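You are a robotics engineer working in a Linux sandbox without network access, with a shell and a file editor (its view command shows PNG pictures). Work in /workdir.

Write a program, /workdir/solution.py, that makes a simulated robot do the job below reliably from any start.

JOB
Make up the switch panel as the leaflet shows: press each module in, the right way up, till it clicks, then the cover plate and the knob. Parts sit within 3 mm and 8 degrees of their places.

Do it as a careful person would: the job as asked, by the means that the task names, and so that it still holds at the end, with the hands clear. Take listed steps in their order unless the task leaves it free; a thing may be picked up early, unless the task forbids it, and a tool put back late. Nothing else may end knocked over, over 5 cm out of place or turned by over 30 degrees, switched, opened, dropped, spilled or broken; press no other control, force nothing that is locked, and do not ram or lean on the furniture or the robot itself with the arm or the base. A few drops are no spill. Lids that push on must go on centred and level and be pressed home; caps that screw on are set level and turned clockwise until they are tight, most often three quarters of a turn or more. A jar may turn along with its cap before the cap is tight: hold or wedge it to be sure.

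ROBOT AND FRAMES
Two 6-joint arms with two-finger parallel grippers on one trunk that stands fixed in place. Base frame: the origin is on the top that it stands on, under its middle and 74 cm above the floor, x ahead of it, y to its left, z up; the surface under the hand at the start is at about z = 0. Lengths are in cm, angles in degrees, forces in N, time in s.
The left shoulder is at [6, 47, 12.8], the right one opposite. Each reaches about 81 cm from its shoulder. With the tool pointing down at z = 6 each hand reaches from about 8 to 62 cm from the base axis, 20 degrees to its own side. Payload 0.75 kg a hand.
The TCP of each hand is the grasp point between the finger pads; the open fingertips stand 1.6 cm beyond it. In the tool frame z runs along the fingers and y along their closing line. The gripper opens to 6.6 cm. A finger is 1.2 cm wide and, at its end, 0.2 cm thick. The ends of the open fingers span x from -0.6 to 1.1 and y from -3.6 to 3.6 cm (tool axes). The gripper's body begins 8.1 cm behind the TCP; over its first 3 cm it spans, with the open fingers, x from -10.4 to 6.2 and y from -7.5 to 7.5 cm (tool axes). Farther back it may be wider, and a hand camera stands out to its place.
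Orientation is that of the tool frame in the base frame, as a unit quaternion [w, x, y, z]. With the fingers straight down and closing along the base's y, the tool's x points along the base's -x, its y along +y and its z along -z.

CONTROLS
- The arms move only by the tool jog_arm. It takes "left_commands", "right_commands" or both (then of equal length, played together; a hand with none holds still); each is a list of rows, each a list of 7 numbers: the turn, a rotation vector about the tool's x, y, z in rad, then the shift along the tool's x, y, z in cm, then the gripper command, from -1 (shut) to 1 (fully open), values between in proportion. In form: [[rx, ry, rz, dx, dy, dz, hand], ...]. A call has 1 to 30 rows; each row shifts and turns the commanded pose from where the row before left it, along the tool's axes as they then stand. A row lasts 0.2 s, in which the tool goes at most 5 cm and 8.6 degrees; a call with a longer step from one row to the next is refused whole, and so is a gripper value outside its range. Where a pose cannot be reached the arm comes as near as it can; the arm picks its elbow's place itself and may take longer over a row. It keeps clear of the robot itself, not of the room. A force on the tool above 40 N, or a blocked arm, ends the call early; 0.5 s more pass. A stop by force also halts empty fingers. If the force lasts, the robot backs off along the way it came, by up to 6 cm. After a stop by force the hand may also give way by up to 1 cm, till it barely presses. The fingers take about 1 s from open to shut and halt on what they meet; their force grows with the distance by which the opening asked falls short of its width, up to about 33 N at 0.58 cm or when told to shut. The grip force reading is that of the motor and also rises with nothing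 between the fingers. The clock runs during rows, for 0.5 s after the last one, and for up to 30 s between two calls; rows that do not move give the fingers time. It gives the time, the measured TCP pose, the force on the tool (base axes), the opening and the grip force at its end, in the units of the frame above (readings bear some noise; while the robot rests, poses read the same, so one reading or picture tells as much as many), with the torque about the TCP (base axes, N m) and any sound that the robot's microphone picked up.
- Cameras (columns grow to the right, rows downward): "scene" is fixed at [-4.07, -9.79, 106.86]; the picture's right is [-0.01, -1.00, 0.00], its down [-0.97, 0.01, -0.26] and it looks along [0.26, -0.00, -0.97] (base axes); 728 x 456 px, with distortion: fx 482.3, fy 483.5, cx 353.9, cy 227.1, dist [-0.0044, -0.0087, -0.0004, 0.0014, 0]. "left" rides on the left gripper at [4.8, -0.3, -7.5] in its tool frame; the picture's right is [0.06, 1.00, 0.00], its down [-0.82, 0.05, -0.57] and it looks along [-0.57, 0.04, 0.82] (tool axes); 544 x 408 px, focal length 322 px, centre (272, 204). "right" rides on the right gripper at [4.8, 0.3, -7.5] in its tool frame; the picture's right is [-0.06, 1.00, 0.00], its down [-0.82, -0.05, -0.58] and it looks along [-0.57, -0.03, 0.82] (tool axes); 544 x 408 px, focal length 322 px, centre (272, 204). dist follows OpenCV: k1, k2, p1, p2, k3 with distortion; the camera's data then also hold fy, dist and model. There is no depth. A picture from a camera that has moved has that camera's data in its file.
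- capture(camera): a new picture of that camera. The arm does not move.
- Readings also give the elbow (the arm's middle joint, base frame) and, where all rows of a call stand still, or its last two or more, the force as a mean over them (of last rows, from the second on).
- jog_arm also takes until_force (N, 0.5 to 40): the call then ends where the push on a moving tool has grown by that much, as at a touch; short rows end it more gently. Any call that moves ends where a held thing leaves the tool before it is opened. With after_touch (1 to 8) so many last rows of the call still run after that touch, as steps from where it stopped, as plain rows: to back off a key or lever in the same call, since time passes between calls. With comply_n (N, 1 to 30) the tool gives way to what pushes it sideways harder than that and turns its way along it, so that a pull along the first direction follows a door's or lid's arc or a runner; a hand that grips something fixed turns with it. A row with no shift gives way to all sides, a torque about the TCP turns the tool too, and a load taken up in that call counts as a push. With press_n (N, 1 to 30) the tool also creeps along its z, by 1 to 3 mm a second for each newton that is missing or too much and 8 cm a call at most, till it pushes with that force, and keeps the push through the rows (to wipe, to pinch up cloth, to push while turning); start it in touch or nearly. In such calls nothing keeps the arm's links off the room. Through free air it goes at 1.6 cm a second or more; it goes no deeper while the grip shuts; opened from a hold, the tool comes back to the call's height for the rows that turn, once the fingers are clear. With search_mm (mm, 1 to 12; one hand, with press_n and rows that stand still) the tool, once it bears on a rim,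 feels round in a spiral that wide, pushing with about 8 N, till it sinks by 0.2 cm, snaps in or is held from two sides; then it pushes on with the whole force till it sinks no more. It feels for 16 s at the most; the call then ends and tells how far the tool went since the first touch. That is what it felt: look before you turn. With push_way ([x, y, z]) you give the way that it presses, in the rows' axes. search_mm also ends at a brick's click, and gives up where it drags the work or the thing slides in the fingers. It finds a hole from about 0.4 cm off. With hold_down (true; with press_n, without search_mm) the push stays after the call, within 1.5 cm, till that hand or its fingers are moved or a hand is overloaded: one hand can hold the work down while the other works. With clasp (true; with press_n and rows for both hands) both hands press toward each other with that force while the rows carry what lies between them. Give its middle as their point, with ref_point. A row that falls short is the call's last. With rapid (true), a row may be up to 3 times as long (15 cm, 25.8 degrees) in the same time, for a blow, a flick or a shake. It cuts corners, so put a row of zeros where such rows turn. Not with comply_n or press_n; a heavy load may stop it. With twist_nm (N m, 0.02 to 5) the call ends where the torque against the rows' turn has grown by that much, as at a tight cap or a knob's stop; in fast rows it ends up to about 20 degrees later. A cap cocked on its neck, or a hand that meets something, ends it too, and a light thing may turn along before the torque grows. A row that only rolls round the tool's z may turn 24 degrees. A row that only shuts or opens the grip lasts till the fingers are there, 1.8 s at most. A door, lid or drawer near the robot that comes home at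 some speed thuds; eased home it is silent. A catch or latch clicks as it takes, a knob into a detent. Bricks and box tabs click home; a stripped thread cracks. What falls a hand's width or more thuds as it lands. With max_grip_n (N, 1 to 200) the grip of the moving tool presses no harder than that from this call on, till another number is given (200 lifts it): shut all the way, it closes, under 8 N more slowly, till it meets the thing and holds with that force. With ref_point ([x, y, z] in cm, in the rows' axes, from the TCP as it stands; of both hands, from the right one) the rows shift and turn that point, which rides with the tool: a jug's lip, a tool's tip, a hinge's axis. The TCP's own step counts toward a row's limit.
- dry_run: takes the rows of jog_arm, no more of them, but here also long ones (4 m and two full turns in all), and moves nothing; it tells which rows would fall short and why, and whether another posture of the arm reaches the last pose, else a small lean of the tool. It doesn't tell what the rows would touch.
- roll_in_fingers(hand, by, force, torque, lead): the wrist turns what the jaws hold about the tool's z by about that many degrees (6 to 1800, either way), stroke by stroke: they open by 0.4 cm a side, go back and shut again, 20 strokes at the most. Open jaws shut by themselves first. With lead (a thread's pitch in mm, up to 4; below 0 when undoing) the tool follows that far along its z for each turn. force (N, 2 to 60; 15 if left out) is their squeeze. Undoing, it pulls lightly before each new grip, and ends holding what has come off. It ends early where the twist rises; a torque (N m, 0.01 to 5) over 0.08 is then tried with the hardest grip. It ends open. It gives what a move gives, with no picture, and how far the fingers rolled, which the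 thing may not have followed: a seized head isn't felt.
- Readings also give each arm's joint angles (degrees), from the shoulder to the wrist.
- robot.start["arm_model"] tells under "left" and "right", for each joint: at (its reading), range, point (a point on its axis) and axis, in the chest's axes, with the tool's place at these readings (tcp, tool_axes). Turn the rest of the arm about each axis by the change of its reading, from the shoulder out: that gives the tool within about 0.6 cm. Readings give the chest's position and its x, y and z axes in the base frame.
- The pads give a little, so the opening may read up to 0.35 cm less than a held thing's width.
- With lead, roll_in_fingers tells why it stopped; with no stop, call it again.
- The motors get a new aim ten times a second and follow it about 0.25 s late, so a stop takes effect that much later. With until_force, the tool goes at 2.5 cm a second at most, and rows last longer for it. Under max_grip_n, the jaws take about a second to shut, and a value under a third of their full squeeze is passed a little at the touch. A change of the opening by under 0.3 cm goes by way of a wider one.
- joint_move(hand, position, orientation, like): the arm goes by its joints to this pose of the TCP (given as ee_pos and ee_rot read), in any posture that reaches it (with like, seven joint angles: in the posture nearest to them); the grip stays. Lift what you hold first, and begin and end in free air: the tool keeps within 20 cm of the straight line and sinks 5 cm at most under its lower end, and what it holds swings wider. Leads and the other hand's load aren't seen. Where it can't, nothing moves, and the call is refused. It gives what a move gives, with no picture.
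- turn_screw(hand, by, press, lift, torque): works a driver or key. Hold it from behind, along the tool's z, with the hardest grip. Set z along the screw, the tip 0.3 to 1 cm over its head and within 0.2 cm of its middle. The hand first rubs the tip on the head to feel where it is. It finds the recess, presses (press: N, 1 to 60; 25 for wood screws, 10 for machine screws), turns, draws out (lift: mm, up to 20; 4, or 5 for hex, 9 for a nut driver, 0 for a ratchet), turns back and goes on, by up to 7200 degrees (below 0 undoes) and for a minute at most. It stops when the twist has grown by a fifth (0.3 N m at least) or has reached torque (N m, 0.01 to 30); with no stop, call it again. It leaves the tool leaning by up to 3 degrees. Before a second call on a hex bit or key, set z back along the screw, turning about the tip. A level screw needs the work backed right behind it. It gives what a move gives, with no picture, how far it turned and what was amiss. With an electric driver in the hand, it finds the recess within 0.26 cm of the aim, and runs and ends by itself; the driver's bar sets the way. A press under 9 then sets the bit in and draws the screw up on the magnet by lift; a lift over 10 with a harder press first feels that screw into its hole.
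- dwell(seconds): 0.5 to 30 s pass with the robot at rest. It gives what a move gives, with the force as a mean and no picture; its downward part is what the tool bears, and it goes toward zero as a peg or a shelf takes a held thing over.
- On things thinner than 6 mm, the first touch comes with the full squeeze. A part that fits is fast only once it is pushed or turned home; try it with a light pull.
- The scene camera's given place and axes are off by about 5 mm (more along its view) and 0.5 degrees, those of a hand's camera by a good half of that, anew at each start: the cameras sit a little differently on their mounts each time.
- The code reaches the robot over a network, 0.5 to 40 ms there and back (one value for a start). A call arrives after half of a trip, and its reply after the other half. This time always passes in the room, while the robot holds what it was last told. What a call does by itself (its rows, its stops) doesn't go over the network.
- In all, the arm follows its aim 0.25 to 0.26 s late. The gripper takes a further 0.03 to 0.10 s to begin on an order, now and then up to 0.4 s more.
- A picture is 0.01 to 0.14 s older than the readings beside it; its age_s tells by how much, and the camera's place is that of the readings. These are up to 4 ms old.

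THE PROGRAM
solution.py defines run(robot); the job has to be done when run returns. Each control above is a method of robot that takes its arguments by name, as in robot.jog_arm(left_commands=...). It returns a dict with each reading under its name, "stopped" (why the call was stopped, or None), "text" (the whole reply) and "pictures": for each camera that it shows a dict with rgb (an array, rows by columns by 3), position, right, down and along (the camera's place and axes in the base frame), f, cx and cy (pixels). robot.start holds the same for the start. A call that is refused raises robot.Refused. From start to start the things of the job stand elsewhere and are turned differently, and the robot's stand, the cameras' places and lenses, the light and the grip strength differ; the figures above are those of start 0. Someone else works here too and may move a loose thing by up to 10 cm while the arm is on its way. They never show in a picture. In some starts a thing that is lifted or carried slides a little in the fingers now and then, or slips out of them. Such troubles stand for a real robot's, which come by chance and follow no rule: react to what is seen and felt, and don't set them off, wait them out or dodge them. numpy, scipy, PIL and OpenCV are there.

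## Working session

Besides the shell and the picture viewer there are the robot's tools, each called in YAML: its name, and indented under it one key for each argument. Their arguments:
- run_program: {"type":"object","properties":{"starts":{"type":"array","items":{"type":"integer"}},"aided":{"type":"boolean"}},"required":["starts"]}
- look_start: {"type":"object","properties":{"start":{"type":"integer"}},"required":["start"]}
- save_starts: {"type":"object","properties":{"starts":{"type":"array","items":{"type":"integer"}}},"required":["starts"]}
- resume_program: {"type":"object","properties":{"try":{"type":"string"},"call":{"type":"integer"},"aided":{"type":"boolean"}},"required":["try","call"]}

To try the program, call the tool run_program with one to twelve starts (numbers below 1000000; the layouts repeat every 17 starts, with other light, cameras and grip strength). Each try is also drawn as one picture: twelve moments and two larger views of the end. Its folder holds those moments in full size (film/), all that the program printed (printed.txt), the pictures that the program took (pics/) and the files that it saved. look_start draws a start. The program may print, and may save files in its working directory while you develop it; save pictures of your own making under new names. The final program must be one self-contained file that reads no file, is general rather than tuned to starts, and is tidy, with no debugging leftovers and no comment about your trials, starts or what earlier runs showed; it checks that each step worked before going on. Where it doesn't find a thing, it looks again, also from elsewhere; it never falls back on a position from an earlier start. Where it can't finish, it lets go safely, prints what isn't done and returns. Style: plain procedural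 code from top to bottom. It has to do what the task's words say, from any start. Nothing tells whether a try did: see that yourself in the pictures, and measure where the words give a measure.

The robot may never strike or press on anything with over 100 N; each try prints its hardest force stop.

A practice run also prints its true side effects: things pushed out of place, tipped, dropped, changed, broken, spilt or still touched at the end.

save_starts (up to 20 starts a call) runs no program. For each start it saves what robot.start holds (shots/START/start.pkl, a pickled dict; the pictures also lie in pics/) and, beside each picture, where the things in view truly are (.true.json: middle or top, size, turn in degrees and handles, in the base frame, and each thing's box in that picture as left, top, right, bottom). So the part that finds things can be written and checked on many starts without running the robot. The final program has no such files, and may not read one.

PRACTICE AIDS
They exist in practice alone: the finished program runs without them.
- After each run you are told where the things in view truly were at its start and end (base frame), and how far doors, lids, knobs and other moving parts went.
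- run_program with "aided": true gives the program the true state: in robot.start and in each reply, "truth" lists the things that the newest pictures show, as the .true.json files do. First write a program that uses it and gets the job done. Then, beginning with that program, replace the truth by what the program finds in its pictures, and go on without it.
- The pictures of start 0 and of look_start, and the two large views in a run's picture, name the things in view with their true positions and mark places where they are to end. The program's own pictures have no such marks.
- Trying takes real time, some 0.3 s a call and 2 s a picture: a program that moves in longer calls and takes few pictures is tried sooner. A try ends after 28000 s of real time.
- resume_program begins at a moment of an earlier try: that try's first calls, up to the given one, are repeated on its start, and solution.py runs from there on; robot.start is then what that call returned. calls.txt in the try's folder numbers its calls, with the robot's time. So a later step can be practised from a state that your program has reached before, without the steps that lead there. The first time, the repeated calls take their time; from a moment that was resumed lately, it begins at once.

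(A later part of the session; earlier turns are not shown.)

```bash
cd /workdir && cat src/c_vision.py
```

```text
# ---------------------------------------------------------------- pictures


def given_place(picture):
    left, _, right = np.linalg.svd(np.stack([picture["right"], picture["down"], picture["along"]], 1))
    place = moved(*picture["position"])
    place[:3, :3] = left @ right
    return place


def pixels(view, points):
    """Where points given in the camera's frame show in its picture."""
    depth = np.maximum(points[..., 2], 0.3)
    x, y = points[..., 0] / depth, points[..., 1] / depth
    if "dist" in view:
        k1, k2, p1, p2, k3 = view["dist"]
        r = np.minimum(x * x + y * y, 2.0)
        gain = 1 + r * (k1 + r * (k2 + r * k3))
        x, y = x * gain + 2 * p1 * x * y + p2 * (r + 2 * x * x), y * gain + p1 * (r + 2 * y * y) + 2 * p2 * x * y
    return np.stack([view["f"] * x + view["cx"] - 0.5, view.get("fy", view["f"]) * y + view["cy"] - 0.5], -1)


def world_pixels(view, points):
    return pixels(view, carry(inverse(view["place"]), points))


def sample(image, at):
    return cv2.remap(image, at[..., 0].astype(np.float32), at[..., 1].astype(np.float32), cv2.INTER_LINEAR)


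def fill_hull(image, at, value):
    hull = cv2.convexHull(np.clip(at, -4000, 4000).astype(np.float32))
    cv2.fillConvexPoly(image, np.round(hull * 8).astype(np.int32), value, cv2.LINE_8, 3)


def soft_step(value, width):
    return 0.5 + 0.5 * np.tanh(value / (2 * width))


def make_view(picture, place):
    """A picture with its camera's place and, for each pixel, its likeness to table, light, dark and warm."""
    view = {key: picture[key] for key in ("f", "fy", "cx", "cy", "dist") if key in picture}
    rgb = np.asarray(picture["rgb"], np.float32)
    smooth = cv2.GaussianBlur(rgb, (0, 0), 0.9) + 4
    teal = np.log((smooth[..., 1] + smooth[..., 2]) / (2 * smooth[..., 0]))
    light = np.log(smooth[..., 1])
    lit = smooth[..., 1] > 45
    table = lit & (abs(teal - np.percentile(teal[lit], 95)) < 0.1)
    teal -= np.median(teal[table])
    light -= np.median(light[table])
    is_table, is_warm, is_light = soft_step(teal + 0.14, 0.025), soft_step(-teal - 0.55, 0.05), soft_step(light + 0.12, 0.07)
    neutral = (1 - is_table) * (1 - is_warm)
    view.update(place=place, rgb=rgb, free=np.ones(rgb.shape[:2], np.float32),
                smooth=cv2.GaussianBlur(rgb, (0, 0), 0.7),
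                classes=np.dstack([is_table, neutral * is_light, neutral * (1 - is_light), is_warm]).astype(np.float32))
    return view


def blocked(view, hulls, margin=3):
    """The view's map of usable pixels, less the given convex bodies of the world."""
    free = np.ones_like(view["free"])
    for points in hulls:
        local = carry(inverse(view["place"]), points)
        ahead, behind = local[local[:, 2] > 2, None], local[None, local[:, 2] <= 2]
        cuts = ahead + (behind - ahead) * (ahead[..., 2:] - 2) / (ahead[..., 2:] - behind[..., 2:])
        if len(ahead):
            fill_hull(free, pixels(view, np.vstack([ahead[:, 0], cuts.reshape(-1, 3)])), 0)
    return cv2.erode(free, np.ones((2 * margin + 1, 2 * margin + 1))) * view["free"]


def layers(solids, local):
    """Solids from the farthest to the nearest, for a part posed in the camera's frame."""
    above = inverse(local)[2, 3] > max(points[:, 2].max() for points, _ in solids[:2])
    return solids if above else solids[::-1]


def inside(polygon, at):
    sides = np.roll(polygon, -1, 0) - polygon
    offsets = at[:, None] - polygon[None]
    return (sides[:, 0] * offsets[..., 1] - sides[:, 1] * offsets[..., 0] >= 0).all(1)


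def outline(view, solids, local, free):
    """Points on a part's visible outlines and their normals in the picture, which point to the lighter side.

    Also tells for each point how much an edge counts that gets darker that way instead.
    """
    drawn = []
    for points, paint in layers(solids, local):
        at = pixels(view, carry(local, points))
        order = cv2.convexHull(at.astype(np.float32), returnPoints=False).ravel()
        drawn.append((points[order], at[order], paint))
    corners, owners = np.vstack([d[0] for d in drawn]), np.repeat(range(len(drawn)), [len(d[0]) for d in drawn])
    sides = np.vstack([np.roll(d[0], -1, 0) - d[0] for d in drawn])
    spans = np.vstack([np.roll(d[1], -1, 0) - d[1] for d in drawn])
    lengths = np.linalg.norm(spans, axis=1)
    counts = np.clip(lengths / np.clip(lengths.sum() / 150, 2, 6), 1, 60).astype(int) * (lengths >= 1)
    side = np.repeat(range(len(counts)), counts)
    shares = (np.arange(len(side)) - np.repeat(np.cumsum(counts) - counts, counts) + 0.5) / counts[side]
    points, owners = corners[side] + shares[:, None] * sides[side], owners[side]
    normals = spans[side, ::-1] * (1, -1) / lengths[side, None]
    in_camera = carry(local, points)
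    at = pixels(view, in_camera)
    shades = np.array([SHADE[paint] for _, _, paint in drawn] + [SHADE[None]])
    within, beyond = np.full(len(at), -1), np.full(len(at), -1)
    for index, (_, polygon, _) in enumerate(drawn):
        if len(polygon) > 2:
            within[inside(polygon, at - 0.3 * normals)] = index
            beyond[inside(polygon, at + 0.6 * normals)] = index
    step = shades[beyond] - shades[owners]
    keep = (within <= owners) & (step != 0) & (in_camera[:, 2] > 1)
    if len(at):
        keep &= sample(free, at[None])[0] > 0.99
    doubt = np.where(beyond >= 0, 0, np.where(abs(step) < 0.1, 1, 0.5))
    return points[keep], normals[keep] * np.sign(step[keep, None]), doubt[keep]


def nearest_edges(view, at, normals, doubt, reach):
    """Offset along each normal to the best edge nearby, and whether there is one."""
    steps = np.arange(-reach - 1.5, reach + 1.6, 0.5)
    across = np.stack([-normals[:, 1], normals[:, 0]], 1)
    line = at[:, None] + steps[None, :, None] * normals[:, None]
    profile = sum(sample(view["smooth"], line + side * across[:, None]) for side in (-1.5, 0, 1.5)) / 3
    rise = np.linalg.norm(profile[:, 2:] ** 2 - profile[:, :-2] ** 2, axis=2)
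    change = np.log((profile[:, 2:] + 20) / (profile[:, :-2] + 20))
    contrast = np.sqrt(np.mean(change ** 2, 2))
    trust = np.where(change.sum(2) > 0, 1, doubt[:, None])
    steps = steps[1:-1]
    peaks = (rise[:, 1:-1] >= rise[:, :-2]) & (rise[:, 1:-1] >= rise[:, 2:])
    merit = peaks * np.sqrt(np.minimum(contrast, 0.25) * trust)[:, 1:-1] * np.exp(-0.5 * (steps[1:-1] / reach) ** 2)
    rows, best = np.arange(len(at)), merit.argmax(1) + 1
    before, peak, after = rise[rows, best - 1], rise[rows, best], rise[rows, best + 1]
    offsets = steps[best] + 0.25 * np.clip((before - after) / np.minimum(before - 2 * peak + after, -1e-6), -1, 1)
    return offsets, (merit.max(1) > 0) & (contrast[rows, best] > 0.028)


def best_shift(view, solids, starts, free, reach):
    """Of the given poses, each slid about in the picture by up to reach pixels, the one that lies best on edges."""
    smooth = cv2.GaussianBlur(np.log(view["smooth"][..., :2].mean(2) + 20), (0, 0), 1.6)
    slope = np.dstack([cv2.Sobel(smooth, cv2.CV_32F, 1, 0), cv2.Sobel(smooth, cv2.CV_32F, 0, 1)]) / 8
    slope *= (free / (np.linalg.norm(slope, axis=2) + 0.015))[..., None]
    half = reach // 2
    slope = np.pad(slope[::2, ::2], ((half + 1, half + 1), (half + 1, half + 1), (0, 0)))
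    best_score, best = -np.inf, starts[0]
    for start in starts:
        local = inverse(view["place"]) @ start
        points, normals, doubt = outline(view, solids, local, np.ones_like(free))
        score = np.zeros((2 * half + 1, 2 * half + 1))
        for (u, v), normal, weight in zip(np.round(pixels(view, carry(local, points)) / 2).astype(int) + 1, normals, doubt):
            rise = slope[v:v + 2 * half + 1, u:u + 2 * half + 1] @ normal
            score += np.maximum(rise, -weight * rise)
        score /= np.sqrt(len(points) + 1)
        if score.max() > best_score:
            v, u = np.unravel_index(score.argmax(), score.shape)
            turn = np.degrees(np.array([(half - v) * 1.86, (u - half) * 1.8, 0]) / view["f"])
            best_score, best = score.max(), view["place"] @ pose(turn) @ local
    return best


def fit_edges(view, solids, expected, pivot, slack, free, start=None, reaches=(6, 4, 3, 2, 2)):
    """Pose of a part that lays its outlines on the picture's edges, and the share of outline that found an edge.

    The part may turn and shift from its expected pose by about slack, along the axes of the pose pivot.
    """
    to_camera, on_pivot = inverse(view["place"]) @ pivot, inverse(pivot) @ expected
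    values = np.zeros(6) if start is None else six(inverse(pivot) @ start @ inverse(on_pivot))
    prior, share = np.diag(1 / np.asarray(slack, float) ** 2), 0.0

    def local(v):
        return to_camera @ pose(v[:3], v[3:]) @ on_pivot

    for reach in reaches:
        points, normals, doubt = outline(view, solids, local(values), free)
        if len(points) < 12:
            return expected, 0.0
        at = pixels(view, carry(local(values), points))
        offsets, found = nearest_edges(view, at, normals, doubt, reach)
        targets = at + offsets[:, None] * normals
        slopes = np.stack([((pixels(view, carry(local(values + step), points)) - at) * normals).sum(1) * 1e3
                           for step in np.eye(6) * 1e-3], 1)
        for _ in range(4):
            miss = ((targets - pixels(view, carry(local(values), points))) * normals).sum(1)
            weights = found / (1 + (miss / (0.25 * reach)) ** 2) / (0.5 * reach) ** 2
            values = values + np.linalg.solve(slopes.T @ (slopes * weights[:, None]) + prior,
                                              slopes.T @ (weights * miss) - prior @ values)
        share = float(np.mean(found & (abs(miss) < 1.2)))
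    return view["place"] @ local(values), share


def close_up(view, centre, scale, size):
    """A made-up camera at the view's place that looks straight at a point, with the map of its pixels."""
    eye = view["place"][:3, 3]
    along = (centre - eye) / norm(centre - eye)
    right = np.cross(view["place"][:3, 1], along)
    right /= norm(right)
    place = moved(*eye)
    place[:3, :3] = np.stack([right, np.cross(along, right), along], 1)
    camera = {"place": place, "f": scale * norm(centre - eye), "cx": size / 2, "cy": size / 2}
    u, v = np.meshgrid(*2 * [(np.arange(size) + 0.5 - size / 2) / camera["f"]])
    return camera, world_pixels(view, carry(place, 50 * np.dstack([u, v, np.ones_like(u)])))


def paint_part(camera, solids, place, image, colours):
    local = inverse(camera["place"]) @ place
    for points, paint in layers(solids, local):
        fill_hull(image, pixels(camera, carry(local, points)), colours[paint])
    return image


# ---------------------------------------------------------------- finding the loose parts

MATCH = {"white": (-1, 1, -0.2, 0.8), "dark": (-0.5, -0.3, 0.8, -0.8), "black": (-0.8, 0.4, 0.9, -0.8),
         "knob": (-0.6, 1, 0.7, -1)}
HALO = (0, -1, -0.35, -0.3)
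FAMILY = {"blank": ("blank", "plain", "red", "amber"), "socket": WIDE, "charger": ("charger",), "knob": ("knob",)}
SIDES = {shape: (turned(y=87), turned(y=-87), turned(x=77), turned(x=-77)) for shape in FAMILY} | {"knob": (turned(y=90),)}


def shape_of(kind):
    return next((shape for shape, kinds in FAMILY.items() if kind in kinds), kind)


def middle(kind):
    return np.array([0, 0, {"knob": 0.8, "cover": 0.4}.get(kind, 1.7)])


def resting(kind, attitude, x, y, floor=0.0):
    """Pose of a part in this attitude that rests on the floor with its middle over x, y."""
    place = attitude @ moved(*-middle(kind))
    lowest = min(carry(place, points)[:, 2].min() for points, _ in SOLIDS[kind][:2])
    return moved(x, y, floor - lowest) @ place


def upright(place):
    return place[2, 2] > 0.9


def attitudes(shape, lying):
    """The turns in which a shape looks different, as it stands or else as it lies on a side or on its face."""
    span = {"knob": 1, "socket": 90}.get(shape, 180)
    if not lying:
        return [turned(z=yaw) for yaw in range(0, span, 10)]
    over = [turned(z=yaw) @ turned(x=180) for yaw in range(0, span, 10) if shape != "knob"]
    sides = SIDES[shape][::4 if shape == "socket" else 2]
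    return over + [turned(z=yaw) @ side for side in sides for yaw in range(0, 180 if shape == "knob" else 360, 10)]


def match_shape(view, free, spot, shape, turns):
    """The pose of a shape, resting near a spot in one of the given turns, that explains most of the picture."""
    scale, size, slide = 6, 84, 13
    camera, lookup = close_up(view, spot + (0, 0, 1.7), scale, size)
    seen = sample(free, lookup)
    classes = sample(view["classes"], lookup) * seen[..., None]
    best = None
    for turn in turns:
        place = resting(shape, turn, *spot)
        weights = paint_part(camera, SOLIDS[shape][:2], place, np.zeros((size, size, 4), np.float32), MATCH)
        body = (weights[..., 0] < 0).astype(np.uint8)
        weights[cv2.dilate(body, np.ones((7, 7))) > cv2.dilate(body, np.ones((3, 3)))] = HALO
        inner = np.s_[slide:-slide, slide:-slide]
        scores = cv2.matchTemplate(classes, weights[inner], cv2.TM_CCORR)
        if best is None or scores.max() > best[0]:
            v, u = np.unravel_index(scores.argmax(), scores.shape)
            ideal = weights[inner].max(2)
            shown = float((ideal * seen[v:v + len(ideal), u:u + len(ideal)]).sum())
            best = (float(scores.max()), place, u - slide, v - slide, shown, shown / float(ideal.sum()))
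    score, place, u, v, shown, share = best
    centre, eye = carry(place, middle(shape)), camera["place"][:3, 3]
    ray = centre - eye + camera["place"][:3, :3] @ (u / scale, v / scale, 0)
    shift = eye + ray * (centre[2] - eye[2]) / ray[2] - centre
    return {"kind": shape, "place": moved(*shift) @ place, "score": score / scale ** 2,
            "match": score / max(shown, 1.0), "shown": share}


def read_face(view, free, shape, place):
    """Kind of module and way up that best explain the marks on a face, and how clearly they do.

    Glare can make black look white, so from near only the marks tell the charger from the other narrow modules.
    """
    scale, size = 16, 112
    centre = carry(place, (0, 0, FACE_HEIGHT))
    camera, lookup = close_up(view, centre, scale, size)
    pixel = scale * norm(centre - view["place"][:3, 3]) / view["f"]
    blur = np.hypot(1.0, 0.9 * pixel)
    seen = np.log(cv2.GaussianBlur(sample(view["rgb"], lookup), (0, 0), 1.0) + 8)
    border = 0.2 + 0.8 * pixel / scale
    face = np.zeros((size, size), np.float32)
    fill_hull(face, world_pixels(camera, carry(place, slab(half_width(shape) - border, 2.25 - border, FACE_HEIGHT + 0.1))), 1)
    v, u = np.nonzero(face * sample(free, lookup) > 0.99)
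    if len(u) < 60 or camera["place"][:3, 2] @ place[:3, 2] > -0.3:
        return shape, place, 0.0
    u0, v0 = (u - size / 2) / size, (v - size / 2) / size
    trend = np.linalg.qr(np.stack([np.ones(len(u)), u0, v0, u0 * u0, u0 * v0, v0 * v0], 1))[0]

    def detail(values):
        level = values.mean(1, keepdims=True)
        colour = values - level
        return np.c_[level - trend @ (trend.T @ level), colour - colour.mean(0)].ravel()

    seen = detail(seen[v, u])
    costs = []
    kinds = FAMILY["blank"] + FAMILY["charger"] if shape != "socket" and pixel < 0.1 * scale else FAMILY[shape]
    for kind, yaw in itertools.product(kinds, (0, 90, 180, 270)):
        if yaw in (90, 270) and kind not in WIDE or yaw == 180 and kind in ("blank", "amber"):
            continue
        drawn = np.full((size, size, 3), TINT[SOLIDS[kind][1][1]], np.float32)
        paint_part(camera, SOLIDS[kind][1:], place @ turned(z=yaw), drawn, TINT)
        drawn = detail(np.log(cv2.GaussianBlur(drawn, (0, 0), blur) + 0.04)[v, u])
        gain = np.clip(drawn @ seen / (drawn @ drawn + 1e-9), 0.35, 1.3)
        costs.append((float(np.sum((seen - gain * drawn) ** 2)), kind, yaw))
    costs.sort()
    return costs[0][1], place @ turned(z=costs[0][2]), costs[1][0] / costs[0][0] - 1


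def place_of(part):
    return carry(part["place"], middle(part["kind"]))


def refine_part(view, free, part):
    """Fit a roughly placed part to the picture's edges and read which kind it is.

    Its blur tells how little the picture is to be trusted: the size of a pixel there, or more if the face isn't clear.
    """
    pixel = norm(place_of(part) - view["place"][:3, 3]) / view["f"]
    reaches = [max(2, reach * min(1, 0.045 / pixel)) for reach in (8, 5, 3, 2)]
    tilt, clear = 0.4 if upright(part["place"]) else 6, 1.0
    for again in (False, True):
        if again and part["kind"] != "knob":
            part["kind"], part["place"], clear = read_face(view, free, shape_of(part["kind"]), part["place"])
        part["place"], part["edges"] = fit_edges(view, SOLIDS[part["kind"]], part["place"], moved(*place_of(part)),
                                                 (tilt, tilt, 10, 0.5, 0.5, 0.15), free, reaches=reaches)
    part["blur"] = pixel * (1 if part["shown"] > 0.97 and clear > 0.05 else 3) * (1 if upright(part["place"]) else 1.5)
    part["merit"] = part["score"] * part["edges"] ** 2 * (1 if upright(part["place"]) else 0.8)
    return part


def examine(view, free, spot, upset):
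    """The part near a spot, or None. After an upset it may also lie on a side or on its face."""
    found = []
    for lying in (False, True):
        rough = [match_shape(view, free, spot, shape, attitudes(shape, lying)) for shape in FAMILY]
        rough = [part for part in rough if part["match"] > 0.3 and part["shown"] > (0.9 if lying else 0.45)]
        found += [refine_part(view, free, part) for part in rough if part["score"] > 0.65 * max(p["score"] for p in rough)]
        best = max(found, key=lambda part: part["merit"], default=None)
        if not upset or best and (best["shown"] < 0.8 or best["edges"] > 0.85 and best["match"] > 0.6):
            break
    return best if best and best["edges"] > 0.6 else None


def track(view, part, reach):
    """A known part with its pose fitted to a new picture, or None if it doesn't show near there."""
    kind, centre = part["kind"], moved(*place_of(part))
    tilt = 0.3 if part["place"][2, 2] > 0.999 else 4
    starts = [centre @ pose((0, 0, yaw), (0, 0, z)) @ inverse(centre) @ part["place"]
              for yaw in (-4, -2, 0, 2, 4) for z in ((-1.6, 0, 1.6) if kind == "cover" else (0,))]
    start = best_shift(view, SOLIDS[kind], starts, view["free"], reach)
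    place, share = fit_edges(view, SOLIDS[kind], start, centre, (tilt, tilt, 0.01 if kind == "knob" else 3, 0.3, 0.3, 0.2),
                             view["free"], reaches=(8, 6, 4, 3, 2))
    trace("track", kind, share, gap(place, part["place"]))
    return dict(part, place=place) if share > 0.55 else None


def table_grid(step, z):
    x, y = np.meshgrid(np.arange(-10, 64, step), np.arange(-64, 64, step))
    return np.dstack([x, y, np.full(x.shape, z)])


def find_parts(view, free, upset):
    """All loose parts that a picture shows."""
    grid = table_grid(0.25, 2.2)
    local = carry(inverse(view["place"]), grid)
    stuff = sample((view["classes"][..., 1:] * (1, 0.7, 1)).sum(2).astype(np.float32) * free, pixels(view, local))
    stuff *= (local[..., 2] > 1) & (np.linalg.norm(local, axis=2) < (170 if "dist" in view else 40))
    heap = cv2.GaussianBlur(stuff, (0, 0), 4)
    peaks = (heap == cv2.dilate(heap, np.ones((17, 17)))) & (heap > 0.2) & (cv2.blur(stuff, (41, 41)) < 0.6)
    parts = [examine(view, free, spot * (1, 1, 0), upset) for spot in grid[peaks]]
    kept = []
    for part in sorted(filter(None, parts), key=lambda p: -p["merit"]):
        if all(norm(place_of(part) - place_of(other)) > 2.2 for other in kept):
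            kept.append(part)
    return kept


# ---------------------------------------------------------------- finding the frame, the cover plate and the leaflet


def match_plate(view, free, z, weigh, yaws):
    """Score and pose on a level plane where a plate's template matches best."""
    step = 0.4
    grid = table_grid(step, z)
    classes = sample(view["classes"] * free[..., None], world_pixels(view, grid))
    x, y = np.meshgrid(*2 * [np.arange(-38, 39) * step])
    best = (-np.inf, None)
    for yaw in yaws:
        local = carry(turned(z=-yaw), np.dstack([x, y, 0 * x]))
        weights = weigh(abs(local[..., 0]), abs(local[..., 1])).astype(np.float32)
        scores = cv2.matchTemplate(classes, weights, cv2.TM_CCORR) / weights.max(2).sum()
        if scores.max() > best[0]:
            row, column = np.unravel_index(scores.argmax(), scores.shape)
            best = (float(scores.max()), moved(*grid[row + 38, column + 38]) @ turned(z=yaw))
    return best


def frame_weights(x, y):
    top = (x < FRAME_HALF[0]) & (y < FRAME_HALF[1])
    slots = (x < 9) & (abs(y - ROW_Y) < 1.9)
    around = ~top & (x < FRAME_HALF[0] + 2) & (y < FRAME_HALF[1] + 2)
    return (np.multiply.outer(top & ~slots, (-1, 1, 0, -1)) + np.multiply.outer(slots, (-1.5, 0.3, 0.6, -1))
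            + np.multiply.outer(around, (0.5, -1, -0.3, 1)))


def cover_weights(x, y):
    whole = (x < 10.4) & (y < 7.8)
    windows = (x < 9.05) & (abs(y - ROW_Y) < 2.3)
    around = ~whole & (x < 11.6) & (y < 9)
    return np.multiply.outer(whole & ~windows, (-1, 1, -1, -1)) + np.multiply.outer(windows | around, (0.5, -1, 0, 0.5))


def find_leaflet(view, free, frame):
    """Pose of the middle of the leaflet's front foot."""
    face = [(x, 0.364 * z, z) for x in np.arange(-20.25, 21, 1.5) for z in (0.8, 3)]
    face += [(x, 0.364 * z, z) for x in (-20.2, 20.2) for z in np.arange(1, 12.0)]
    around = [(x, -1.0, 0) for x in np.arange(-20.25, 21, 1.5)]
    around += [(x, 0.364 * z, z) for x in (-21.8, 21.8) for z in np.arange(1, 8.0)]
    offsets = np.stack(np.meshgrid(np.arange(-16, 16, 0.6), np.arange(-25, 25, 0.6), [0.0]), -1).reshape(-1, 1, 3)
    offsets = offsets + (frame[0, 3] + 24, frame[1, 3], 0)
    light = (view["classes"][..., 1] - view["classes"][..., 0]) * free
    best = (-np.inf, None)
    for yaw in range(-120, -59, 2):
        values = sample(light, world_pixels(view, offsets + carry(turned(z=yaw), face + around)))
        scores = (values[:, :len(face)].mean(1) - values[:, len(face):].mean(1)) / 2
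        if scores.max() > best[0]:
            best = (float(scores.max()), moved(*offsets[scores.argmax(), 0]) @ turned(z=yaw))
    return best[1]
```

```bash
cd /workdir && cat src/d_arm.py src/e_room.py
```

```text
# ---------------------------------------------------------------- the arms

JOINT_LOW = np.array([-100, -95, 30, -110, 12, -163])
JOINT_HIGH = np.array([150, 66, 160, 110, 120, 163])
FRICTION = np.array([0.33, 0.7, 0.5, 0.2, 0.22, 0.45])
SHAKE = np.array([0.6, 1.3, 1.1, 0.5, 0.55, 0.8])
SCATTER = np.array([0.1, 0.15, 0.15, 0.09, 0.15, 0.12])
FULL_OPENING = 6.6
TIP = np.array([0.28, 0, 1.6])


def shoulder(arm):
    return np.array([6, -47 * arm["side"], 12.8])


def links(arm, q):
    """Poses of the upper arm, the forearm and the tool at these joint angles."""
    side = arm["side"]
    upper = pose((0, 0, side * q[0]), shoulder(arm)) @ turned(y=q[1])
    fore = upper @ pose((0, q[2], 0), (6, 0, 30))
    wrist = fore @ pose((0, 0, side * q[3]), (0, 0, 30)) @ turned(y=q[4])
    return upper, fore, wrist @ pose((0, 0, side * q[5]), (0, 0, 20))


def angles(arm, tool):
    """Joint angles, elbow up, that bring the tool to a pose (or each of many), or as near as the arm is long."""
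    side, upper, offset = arm["side"], np.hypot(6, 30), np.arctan2(6, 30)
    x, y, z = np.moveaxis(tool[..., :3, 3] - 20 * tool[..., :3, 2] - shoulder(arm), -1, 0)
    bend = np.arccos(np.clip((x * x + y * y + z * z - upper ** 2 - 30 ** 2) / (60 * upper), -1, 1))
    lift = np.arctan2(np.hypot(x, y), z) - np.arctan2(30 * np.sin(bend), upper + 30 * np.cos(bend))
    swing, pitch = np.arctan2(y, x), lift + bend
    east, north, up = np.moveaxis(tool[..., :3, :3], (-2, -1), (0, 1))
    outward, across = np.cos(swing) * east + np.sin(swing) * north, np.cos(swing) * north - np.sin(swing) * east
    under, along = np.cos(pitch) * outward - np.sin(pitch) * up, np.sin(pitch) * outward + np.cos(pitch) * up
    return np.degrees(np.stack([side * swing, lift - offset, bend + offset, side * np.arctan2(across[2], under[2]),
                                np.arccos(np.clip(along[2], -1, 1)), side * np.arctan2(along[1], -along[0])], -1))


def overrun(q):
    return np.maximum(JOINT_LOW - q, q - JOINT_HIGH)


def in_range(q, margin):
    return np.all(overrun(q) <= -margin, axis=-1)


def can_follow(arm, path, margin):
    """Whether these joint angles go at most a margin beyond their range, or beyond where they already are."""
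    return bool(np.all(overrun(np.array(path)) <= np.maximum(0, overrun(arm["q"])) + margin))


def make_arm(robot, hand, sounds):
    """q holds the joint readings, aim their commands, errors the offsets of the joints and of the camera."""
    arm = {"robot": robot, "hand": hand, "side": 1 if hand == "right" else -1, "errors": np.zeros(12), "sightings": [],
           "q": np.array(robot.start["arm_model"][hand]["at"])[[0, 1, 3, 4, 5, 6]], "learned": np.zeros((2, 6)),
           "opening": FULL_OPENING, "width": robot.start[hand + "_width"], "held": None, "aim_known": False,
           "sounds": sounds}
    arm["aim"] = arm["q"].copy()
    arm["mount"] = inverse(links(arm, arm["q"])[2]) @ given_place(robot.start["pictures"][hand])
    return arm


def true_tool(arm):
    return links(arm, arm["q"] + arm["errors"][:6])[2]


def true_camera(arm, q, errors):
    return links(arm, q + errors[:6])[2] @ arm["mount"] @ pose(errors[6:9], errors[9:])


def listen(sounds, reply):
    sounds += re.findall(r"\w+", reply.get("heard") or "")
    return reply


def command(arm, control, **arguments):
    """Use a control that moves the arm and take its readings. False if it is refused, is stopped or falls short."""
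    try:
        reply = listen(arm["sounds"], control(**arguments))
    except arm["robot"].Refused as refusal:
        trace("REFUSED", refusal)
        return False
    w, x, y, z = reply[arm["hand"] + "_ee_rot"]
    tool = pose(Rotation.from_quat([x, y, z, w]).as_rotvec(degrees=True), reply[arm["hand"] + "_ee_pos"])
    arm.update(q=angles(arm, tool), width=reply[arm["hand"] + "_width"])
    return not reply["stopped"] and not any("out of reach" in name for name in reply)


def row(start, end, opening):
    step = six(inverse(start) @ end)
    return [*np.radians(step[:3]).tolist(), *step[3:].tolist(), 2 * opening / FULL_OPENING - 1]


def send(arm, aims, **options):
    """Command these joint angles one after the other. False if they are out of range or the arm didn't follow."""
    if not can_follow(arm, aims, 4):
        trace("OUT OF RANGE", aims[-1])
        return False
    tools = [links(arm, arm["aim"])[2]]
    for aim in aims:
        whole = six(inverse(tools[-1]) @ links(arm, aim)[2])
        count = int(max(norm(whole[:3]) / 8.4, norm(whole[3:]) / 4.9)) + 1
        tools += [tools[-1] @ pose(whole[:3] * share, whole[3:] * share) for share in np.arange(1, count + 1) / count]
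    rows = [row(start, end, arm["opening"]) for start, end in zip(tools, tools[1:])]
    went = all(command(arm, arm["robot"].jog_arm, **{arm["hand"] + "_commands": rows[first:first + 30]}, **options)
               for first in range(0, len(rows), 30))
    if went and (options or max(abs(arm["q"] - aims[-1])) < 6):
        arm["aim"] = np.array(aims[-1])
        return True
    trace("DID NOT FOLLOW", went, arm["q"] - aims[-1])
    arm.update(aim=resting_aim(arm), aim_known=False)
    return False


def lead(arm, q, way):
    """How far a command has to lie beyond the angles q, against weight and friction, for joints that move this way."""
    upper, fore, tool = links(arm, q)
    centre = carry(tool, (0, 0, -15))
    levers = [np.cross(link[:3, 1], centre - link[:3, 3])[2] for link in (upper, fore)]
    sag = np.array([0, levers[0] / 41, levers[1] / 60, 0, 0, 0])
    return sag + way * FRICTION + (arm["learned"] * [1 - way, 1 + way]).sum(0) / 2


def resting_aim(arm):
    return arm["q"] + lead(arm, arm["q"], np.zeros(6))


def reset_aim(arm):
    """Tell the robot outright where to hold the hand, so that its command is known again."""
    aim = resting_aim(arm)
    tool = links(arm, aim)[2]
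    x, y, z, w = Rotation.from_matrix(tool[:3, :3]).as_quat().tolist()
    if command(arm, arm["robot"].joint_move, hand=arm["hand"], position=tool[:3, 3].tolist(), orientation=[w, x, y, z],
               like=np.insert(aim, 2, 0).tolist()):
        arm.update(aim=aim, aim_known=True)


def follow(arm, path, learn=0.0, **options):
    """Lead the tool through these true poses, a row for each. False if the robot stopped on the way."""
    goal, way, aims = arm["q"], np.zeros(6), []
    for tool in path:
        step = angles(arm, tool) - arm["errors"][:6] - goal
        going = abs(step) > 0.05
        way, goal = np.where(going, np.sign(step), way), goal + step * going
        aims.append(goal + lead(arm, goal, way))
    if not send(arm, aims + aims[-1:], **options):
        return False
    arm["learned"] += learn * np.clip(goal - arm["q"], -0.5, 0.5) * np.stack([way < 0, way > 0])
    return True


def eased(count):
    """Shares of a way for so many rows, slow at the start and slower at the end."""
    time = np.arange(1, count + 1) / count
    speed = np.minimum(np.minimum(time / 0.2, (1.05 - time) / 0.4), 1)
    return np.cumsum(speed) / speed.sum()


def straight(start, goal, speed):
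    """Poses along a straight move, about speed cm apart."""
    whole = six(inverse(start) @ goal)
    count = int(1.4 * max(norm(whole[3:]) / speed, norm(whole[:3]) / 5)) + 2
    return [start @ pose(whole[:3] * share, whole[3:] * share) for share in eased(count)]


def glide(arm, goal, speed=1.5, learn=0.3):
    return follow(arm, straight(true_tool(arm), goal, speed), learn)


def swung(arm, tool, rise):
    """A pose after the shoulder alone has raised it."""
    q = angles(arm, tool)
    q[1] -= np.degrees(rise / norm((tool[:3, 3] - shoulder(arm))[:2]))
    return links(arm, q)[2]


def dip(arm, depth):
    """Lower the tool by the shoulder alone: the other joints stay put, so it strays least to the side."""
    tool = true_tool(arm)
    return follow(arm, [swung(arm, tool, -depth * share) for share in eased(int(3 * abs(depth)) + 3)])


def settle(arm, goal, point, tolerance):
    """Bring a point of the tool to within a tolerance of where the goal pose puts it. False if the robot stopped.

    Joints stick and slip, so only those that help most are moved, each with a fading shake about its new angle.
    """
    def misses(q):
        return gap(links(arm, q + arm["errors"][:6])[2] @ moved(*point), goal @ moved(*point)) / tolerance

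    extra = np.zeros(6)
    for _ in range(8):
        q, miss = arm["q"], misses(arm["q"])
        if max(abs(miss)) < 1:
            break
        slopes = np.stack([(misses(q + step) - miss) * 10 for step in np.eye(6) * 0.1], 1)
        options = []
        for used in np.array(list(itertools.product((0, 1), repeat=6))[1:]):
            step = -np.linalg.pinv(slopes * used) @ miss * used
            options.append((norm(miss + slopes @ step) ** 2 + 0.2 * np.sum((slopes * used * SCATTER) ** 2), step))
        step = min(options, key=lambda option: option[0])[1]
        step *= min(1, 3 / max(abs(step)))
        centre = q + step + lead(arm, q + step, np.zeros(6)) + extra
        if not send(arm, [centre + np.sign(step) * SHAKE * share for share in (1, -0.88, 0.76, -0.64, 0.52, -0.4, 0)]):
            return False
        short = np.clip(q + step - arm["q"], -0.6, 0.6) * (step != 0)
        extra += 0.25 * short
        arm["learned"] += 0.15 * short
    return True


def set_opening(arm, opening):
    arm["opening"] = float(np.clip(opening, 0, FULL_OPENING))
    return send(arm, [arm["aim"]])

# ---------------------------------------------------------------- keeping clear of things

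CARRY_HEIGHT = 13.5
RISE = 3.5


def block(x, y, z):
    return np.array(list(itertools.product(x, y, z)), float)


def column(radius, low, high, x=0.0, y=0.0):
    return np.vstack([disc(radius, low, x, y, 12), disc(radius, high, x, y, 12)])


def fingers(width):
    """Both fingers as convex bodies in the tool's frame, as far back as the hand's camera sees them."""
    one = np.vstack([block((-0.2, 0.75), (0, 0.2), (1.6,)), block((-2.15, 2.7), (0.25, 2), (-5,)),
                     block((-2.15, 2.7), (0.25, 8), (-5.5,))]) + (0, width / 2, 0)
    return [one, one * (1, -1, 1)]


GRIPPER = [block((-4, 4), (-7.5, 7.5), (-14, -8.1)), block((-10.4, -4), (-4, 4), (-14, -8.1)),
           block((4, 6.8), (-2.6, 2.6), (-12, -6.6)), column(4.5, -24, -14)]
GRIPPER_SKIN = np.vstack([block(np.linspace(low[0], high[0], 4), np.linspace(low[1], high[1], 5), (low[2], high[2]))
                          for low, high in ((body.min(0), body.max(0)) for body in GRIPPER[:3])] + GRIPPER[3:])


def part_hull(kind, place):
    return carry(place, np.vstack(BODIES[kind]))


def arm_hulls(arm):
    upper, fore, tool = links(arm, arm["q"] + arm["errors"][:6])
    hulls = [carry(upper, np.vstack([column(5, -5, 5), column(5, 25, 35, x=6)])), carry(fore, column(4.5, -4, 34))]
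    return hulls + [carry(tool, body) for body in GRIPPER + fingers(arm["width"])]


def fixture_hulls(job):
    """The camera mast, the feet of the arms, the leaflet, the cover plate's rest, and the panel on its board."""
    hulls = [np.vstack([disc(2.5, 7), disc(2.5, 58, -17)]), column(5.2, 0, 5), column(3.4, 0, 11)]
    for y in (-47, 47):
        hulls += [column(10.2, 0, 1.6, 6, y), column(6.5, 0, 9, 6, y), column(4.5, 0, 17, 6, y),
                  block((-14.5, 6), (y - 5.5, y + 5.5), (0, 7))]
    hulls.append(carry(job["leaflet"], np.vstack([block((-21.5, 21.5), (-0.5, 19.8), (0,)),
                                                  block((-21.5, 21.5), (9, 10.3), (27,))])))
    hulls += [carry(rest, block((-8.5, 8.5), (-7.5, 7.5), (0, 1.3))) for rest in job["rests"]]
    hulls.append(carry(job["frame"], block((-12.5, 12.5), (-9.9, 9.9), (-FRAME_TOP, 1.5 - FRAME_TOP))))
    hulls.append(carry(job["frame"], block((-10.4, 10.4), (-7.8, 7.8), (-FRAME_TOP, 0.8 * job["cover_home"]))))
    return hulls + [part_hull(slot["kind"], job["frame"] @ seat(slot)) for slot in job["slots"] if slot["home"]]


def obstacles(job, arm=None, but=None):
    """Faces of the convex bodies on the table, and where each body's faces begin; with an arm, the other arm too."""
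    hulls = fixture_hulls(job) + [part_hull(part["kind"], part["place"]) for part in job["parts"] if part is not but]
    hulls += [hull for other in job["arms"] if arm and other is not arm for hull in arm_hulls(other)]
    faces = [np.unique(ConvexHull(hull).equations.round(4), axis=0) for hull in hulls]
    return np.vstack(faces), np.cumsum([0] + [len(f) for f in faces[:-1]])


def distances(bodies, points):
    faces, firsts = bodies
    return np.maximum.reduceat(points @ faces[:, :3].T + faces[:, 3], firsts, axis=1).min(1)


def finger_skin(width):
    back = np.array([0, 0.8, 1.6, 2.6, 4, 6, 8])
    return np.array([(TIP[0] + x * (0.5 + 0.29 * b), side * (width / 2 + y * (0.2 + 0.27 * b)), TIP[2] - b)
                     for b in back for x in (-1, 1) for y in (0, 1) for side in (-1, 1)])


def room_for(arm, bodies, tool, extra):
    """Least distance from any obstacle of the gripper, the forearm and some more points of the tool's frame."""
    fore = links(arm, angles(arm, tool))[1]
    return min(distances(bodies, carry(tool, GRIPPER_SKIN)).min() - 0.7, distances(bodies, carry(tool, extra)).min(),
               distances(bodies, carry(fore, block((0,), (0,), range(0, 31, 5)))).min() - 5)


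def raised(tool, height):
    return moved(z=max(0.0, height - tool[2, 3])) @ tool


def hover(tool):
    """Where a low pose (or each of many) is come at from: first straight up, then back along the fingers."""
    result = moved(z=RISE) @ tool
    back = np.maximum(0, CARRY_HEIGHT - result[..., 2:3, 3]) / np.maximum(-result[..., 2:3, 2], 0.3)
    result[..., :3, 3] -= back * result[..., :3, 2]
    return result


def rise(arm):
    """Take the tool up to carrying height. False if the robot stopped on the way."""
    tool = true_tool(arm)
    if tool[2, 3] > CARRY_HEIGHT - 1.5:
        return True
    corner = moved(z=RISE) @ tool
    path = straight(tool, corner, 1.5) + straight(corner, hover(tool), 2.5)
    if not can_follow(arm, angles(arm, np.array(path)), 1):
        path = [swung(arm, tool, (CARRY_HEIGHT - tool[2, 3]) * share) for share in eased(8)]
    return follow(arm, path)


def sweep(arm, start, goal):
    """Poses along a move of the joints in step, kept from sinking on the way."""
    q0, q1 = angles(arm, start), angles(arm, goal)
    probes = [links(arm, q)[2] for q in np.linspace(q0, q1, 7)]
    steps = np.array([gap(b, a) for a, b in zip(probes, probes[1:])])
    rows = 6 * max(np.linalg.norm(steps[:, 3:], axis=1).max() / 4.3, np.linalg.norm(steps[:, :3], axis=1).max() / 7.8)
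    return [raised(links(arm, q0 + s * (q1 - q0))[2], start[2, 3] + s * (goal[2, 3] - start[2, 3]))
            for s in eased(int(1.36 * rows) + 2)]


def drawn_in(arm, tool, radius, height):
    """The tool at the same swing and roll of the arm, but upright and at another distance and height."""
    q = angles(arm, tool)
    swing = pose((0, 0, arm["side"] * q[0]), shoulder(arm) * (1, 1, 0))
    return swing @ pose((0, 180, 0), (radius, 0, height)) @ turned(z=arm["side"] * q[5])


def travel(job, arm, goal, opening=None):
    """Bring the tool to a pose at carrying height or above, round whatever is in the way. False if it isn't there."""
    if not rise(arm):
        return False
    if opening is not None:
        arm["opening"] = min(opening, FULL_OPENING)
    if not arm["aim_known"]:
        reset_aim(arm)
    start, bodies = true_tool(arm), obstacles(job, arm)
    extra = finger_skin(arm["width"])
    if arm["held"]:
        extra = np.vstack([extra, part_hull(arm["held"]["kind"], arm["held"]["in_hand"])])
    wanted = min(2.5, room_for(arm, bodies, start, extra), room_for(arm, bodies, goal, extra)) - 0.5
    best = (-np.inf, None)
    detours = [[drawn_in(arm, end, radius, height) for end in (start, goal)]
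               for radius, height in ((36, 17), (30, 20), (24, 26))]
    for stops in [[]] + [detour[k] for detour in detours for k in (np.s_[:1], np.s_[1:], np.s_[:])]:
        legs = [sweep(arm, a, b) for a, b in zip([start] + stops, stops + [goal])]
        path = np.array([tool for leg in legs for tool in leg])
        if not can_follow(arm, angles(arm, path), 2):
            continue
        room = min(room_for(arm, bodies, tool, extra) for tool in path)
        best = max(best, (room, legs), key=lambda option: option[0])
        if room > wanted:
            break
    return best[0] > min(wanted, 0.5) and all(follow(arm, leg) for leg in best[1])


def park(job, arm, swing=0):
    """Draw the hand back to its own side. False if it isn't there."""
    goal = pose((0, 0, arm["side"] * swing), shoulder(arm) * (1, 1, 0)) @ pose((0, 180, 0), (25, 0, 27))
    goal = goal @ turned(z=arm["side"] * np.clip(arm["q"][5], -60, 60))
    return any(norm((goal - true_tool(arm))[:3, 3]) < 4 or travel(job, arm, goal) for _ in range(3))


def go_to(job, arm, goal, opening=None):
    """Travel to a pose once the other arm is out of the way."""
    return all(park(job, other) for other in job["arms"] if other is not arm) and travel(job, arm, goal, opening)
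```

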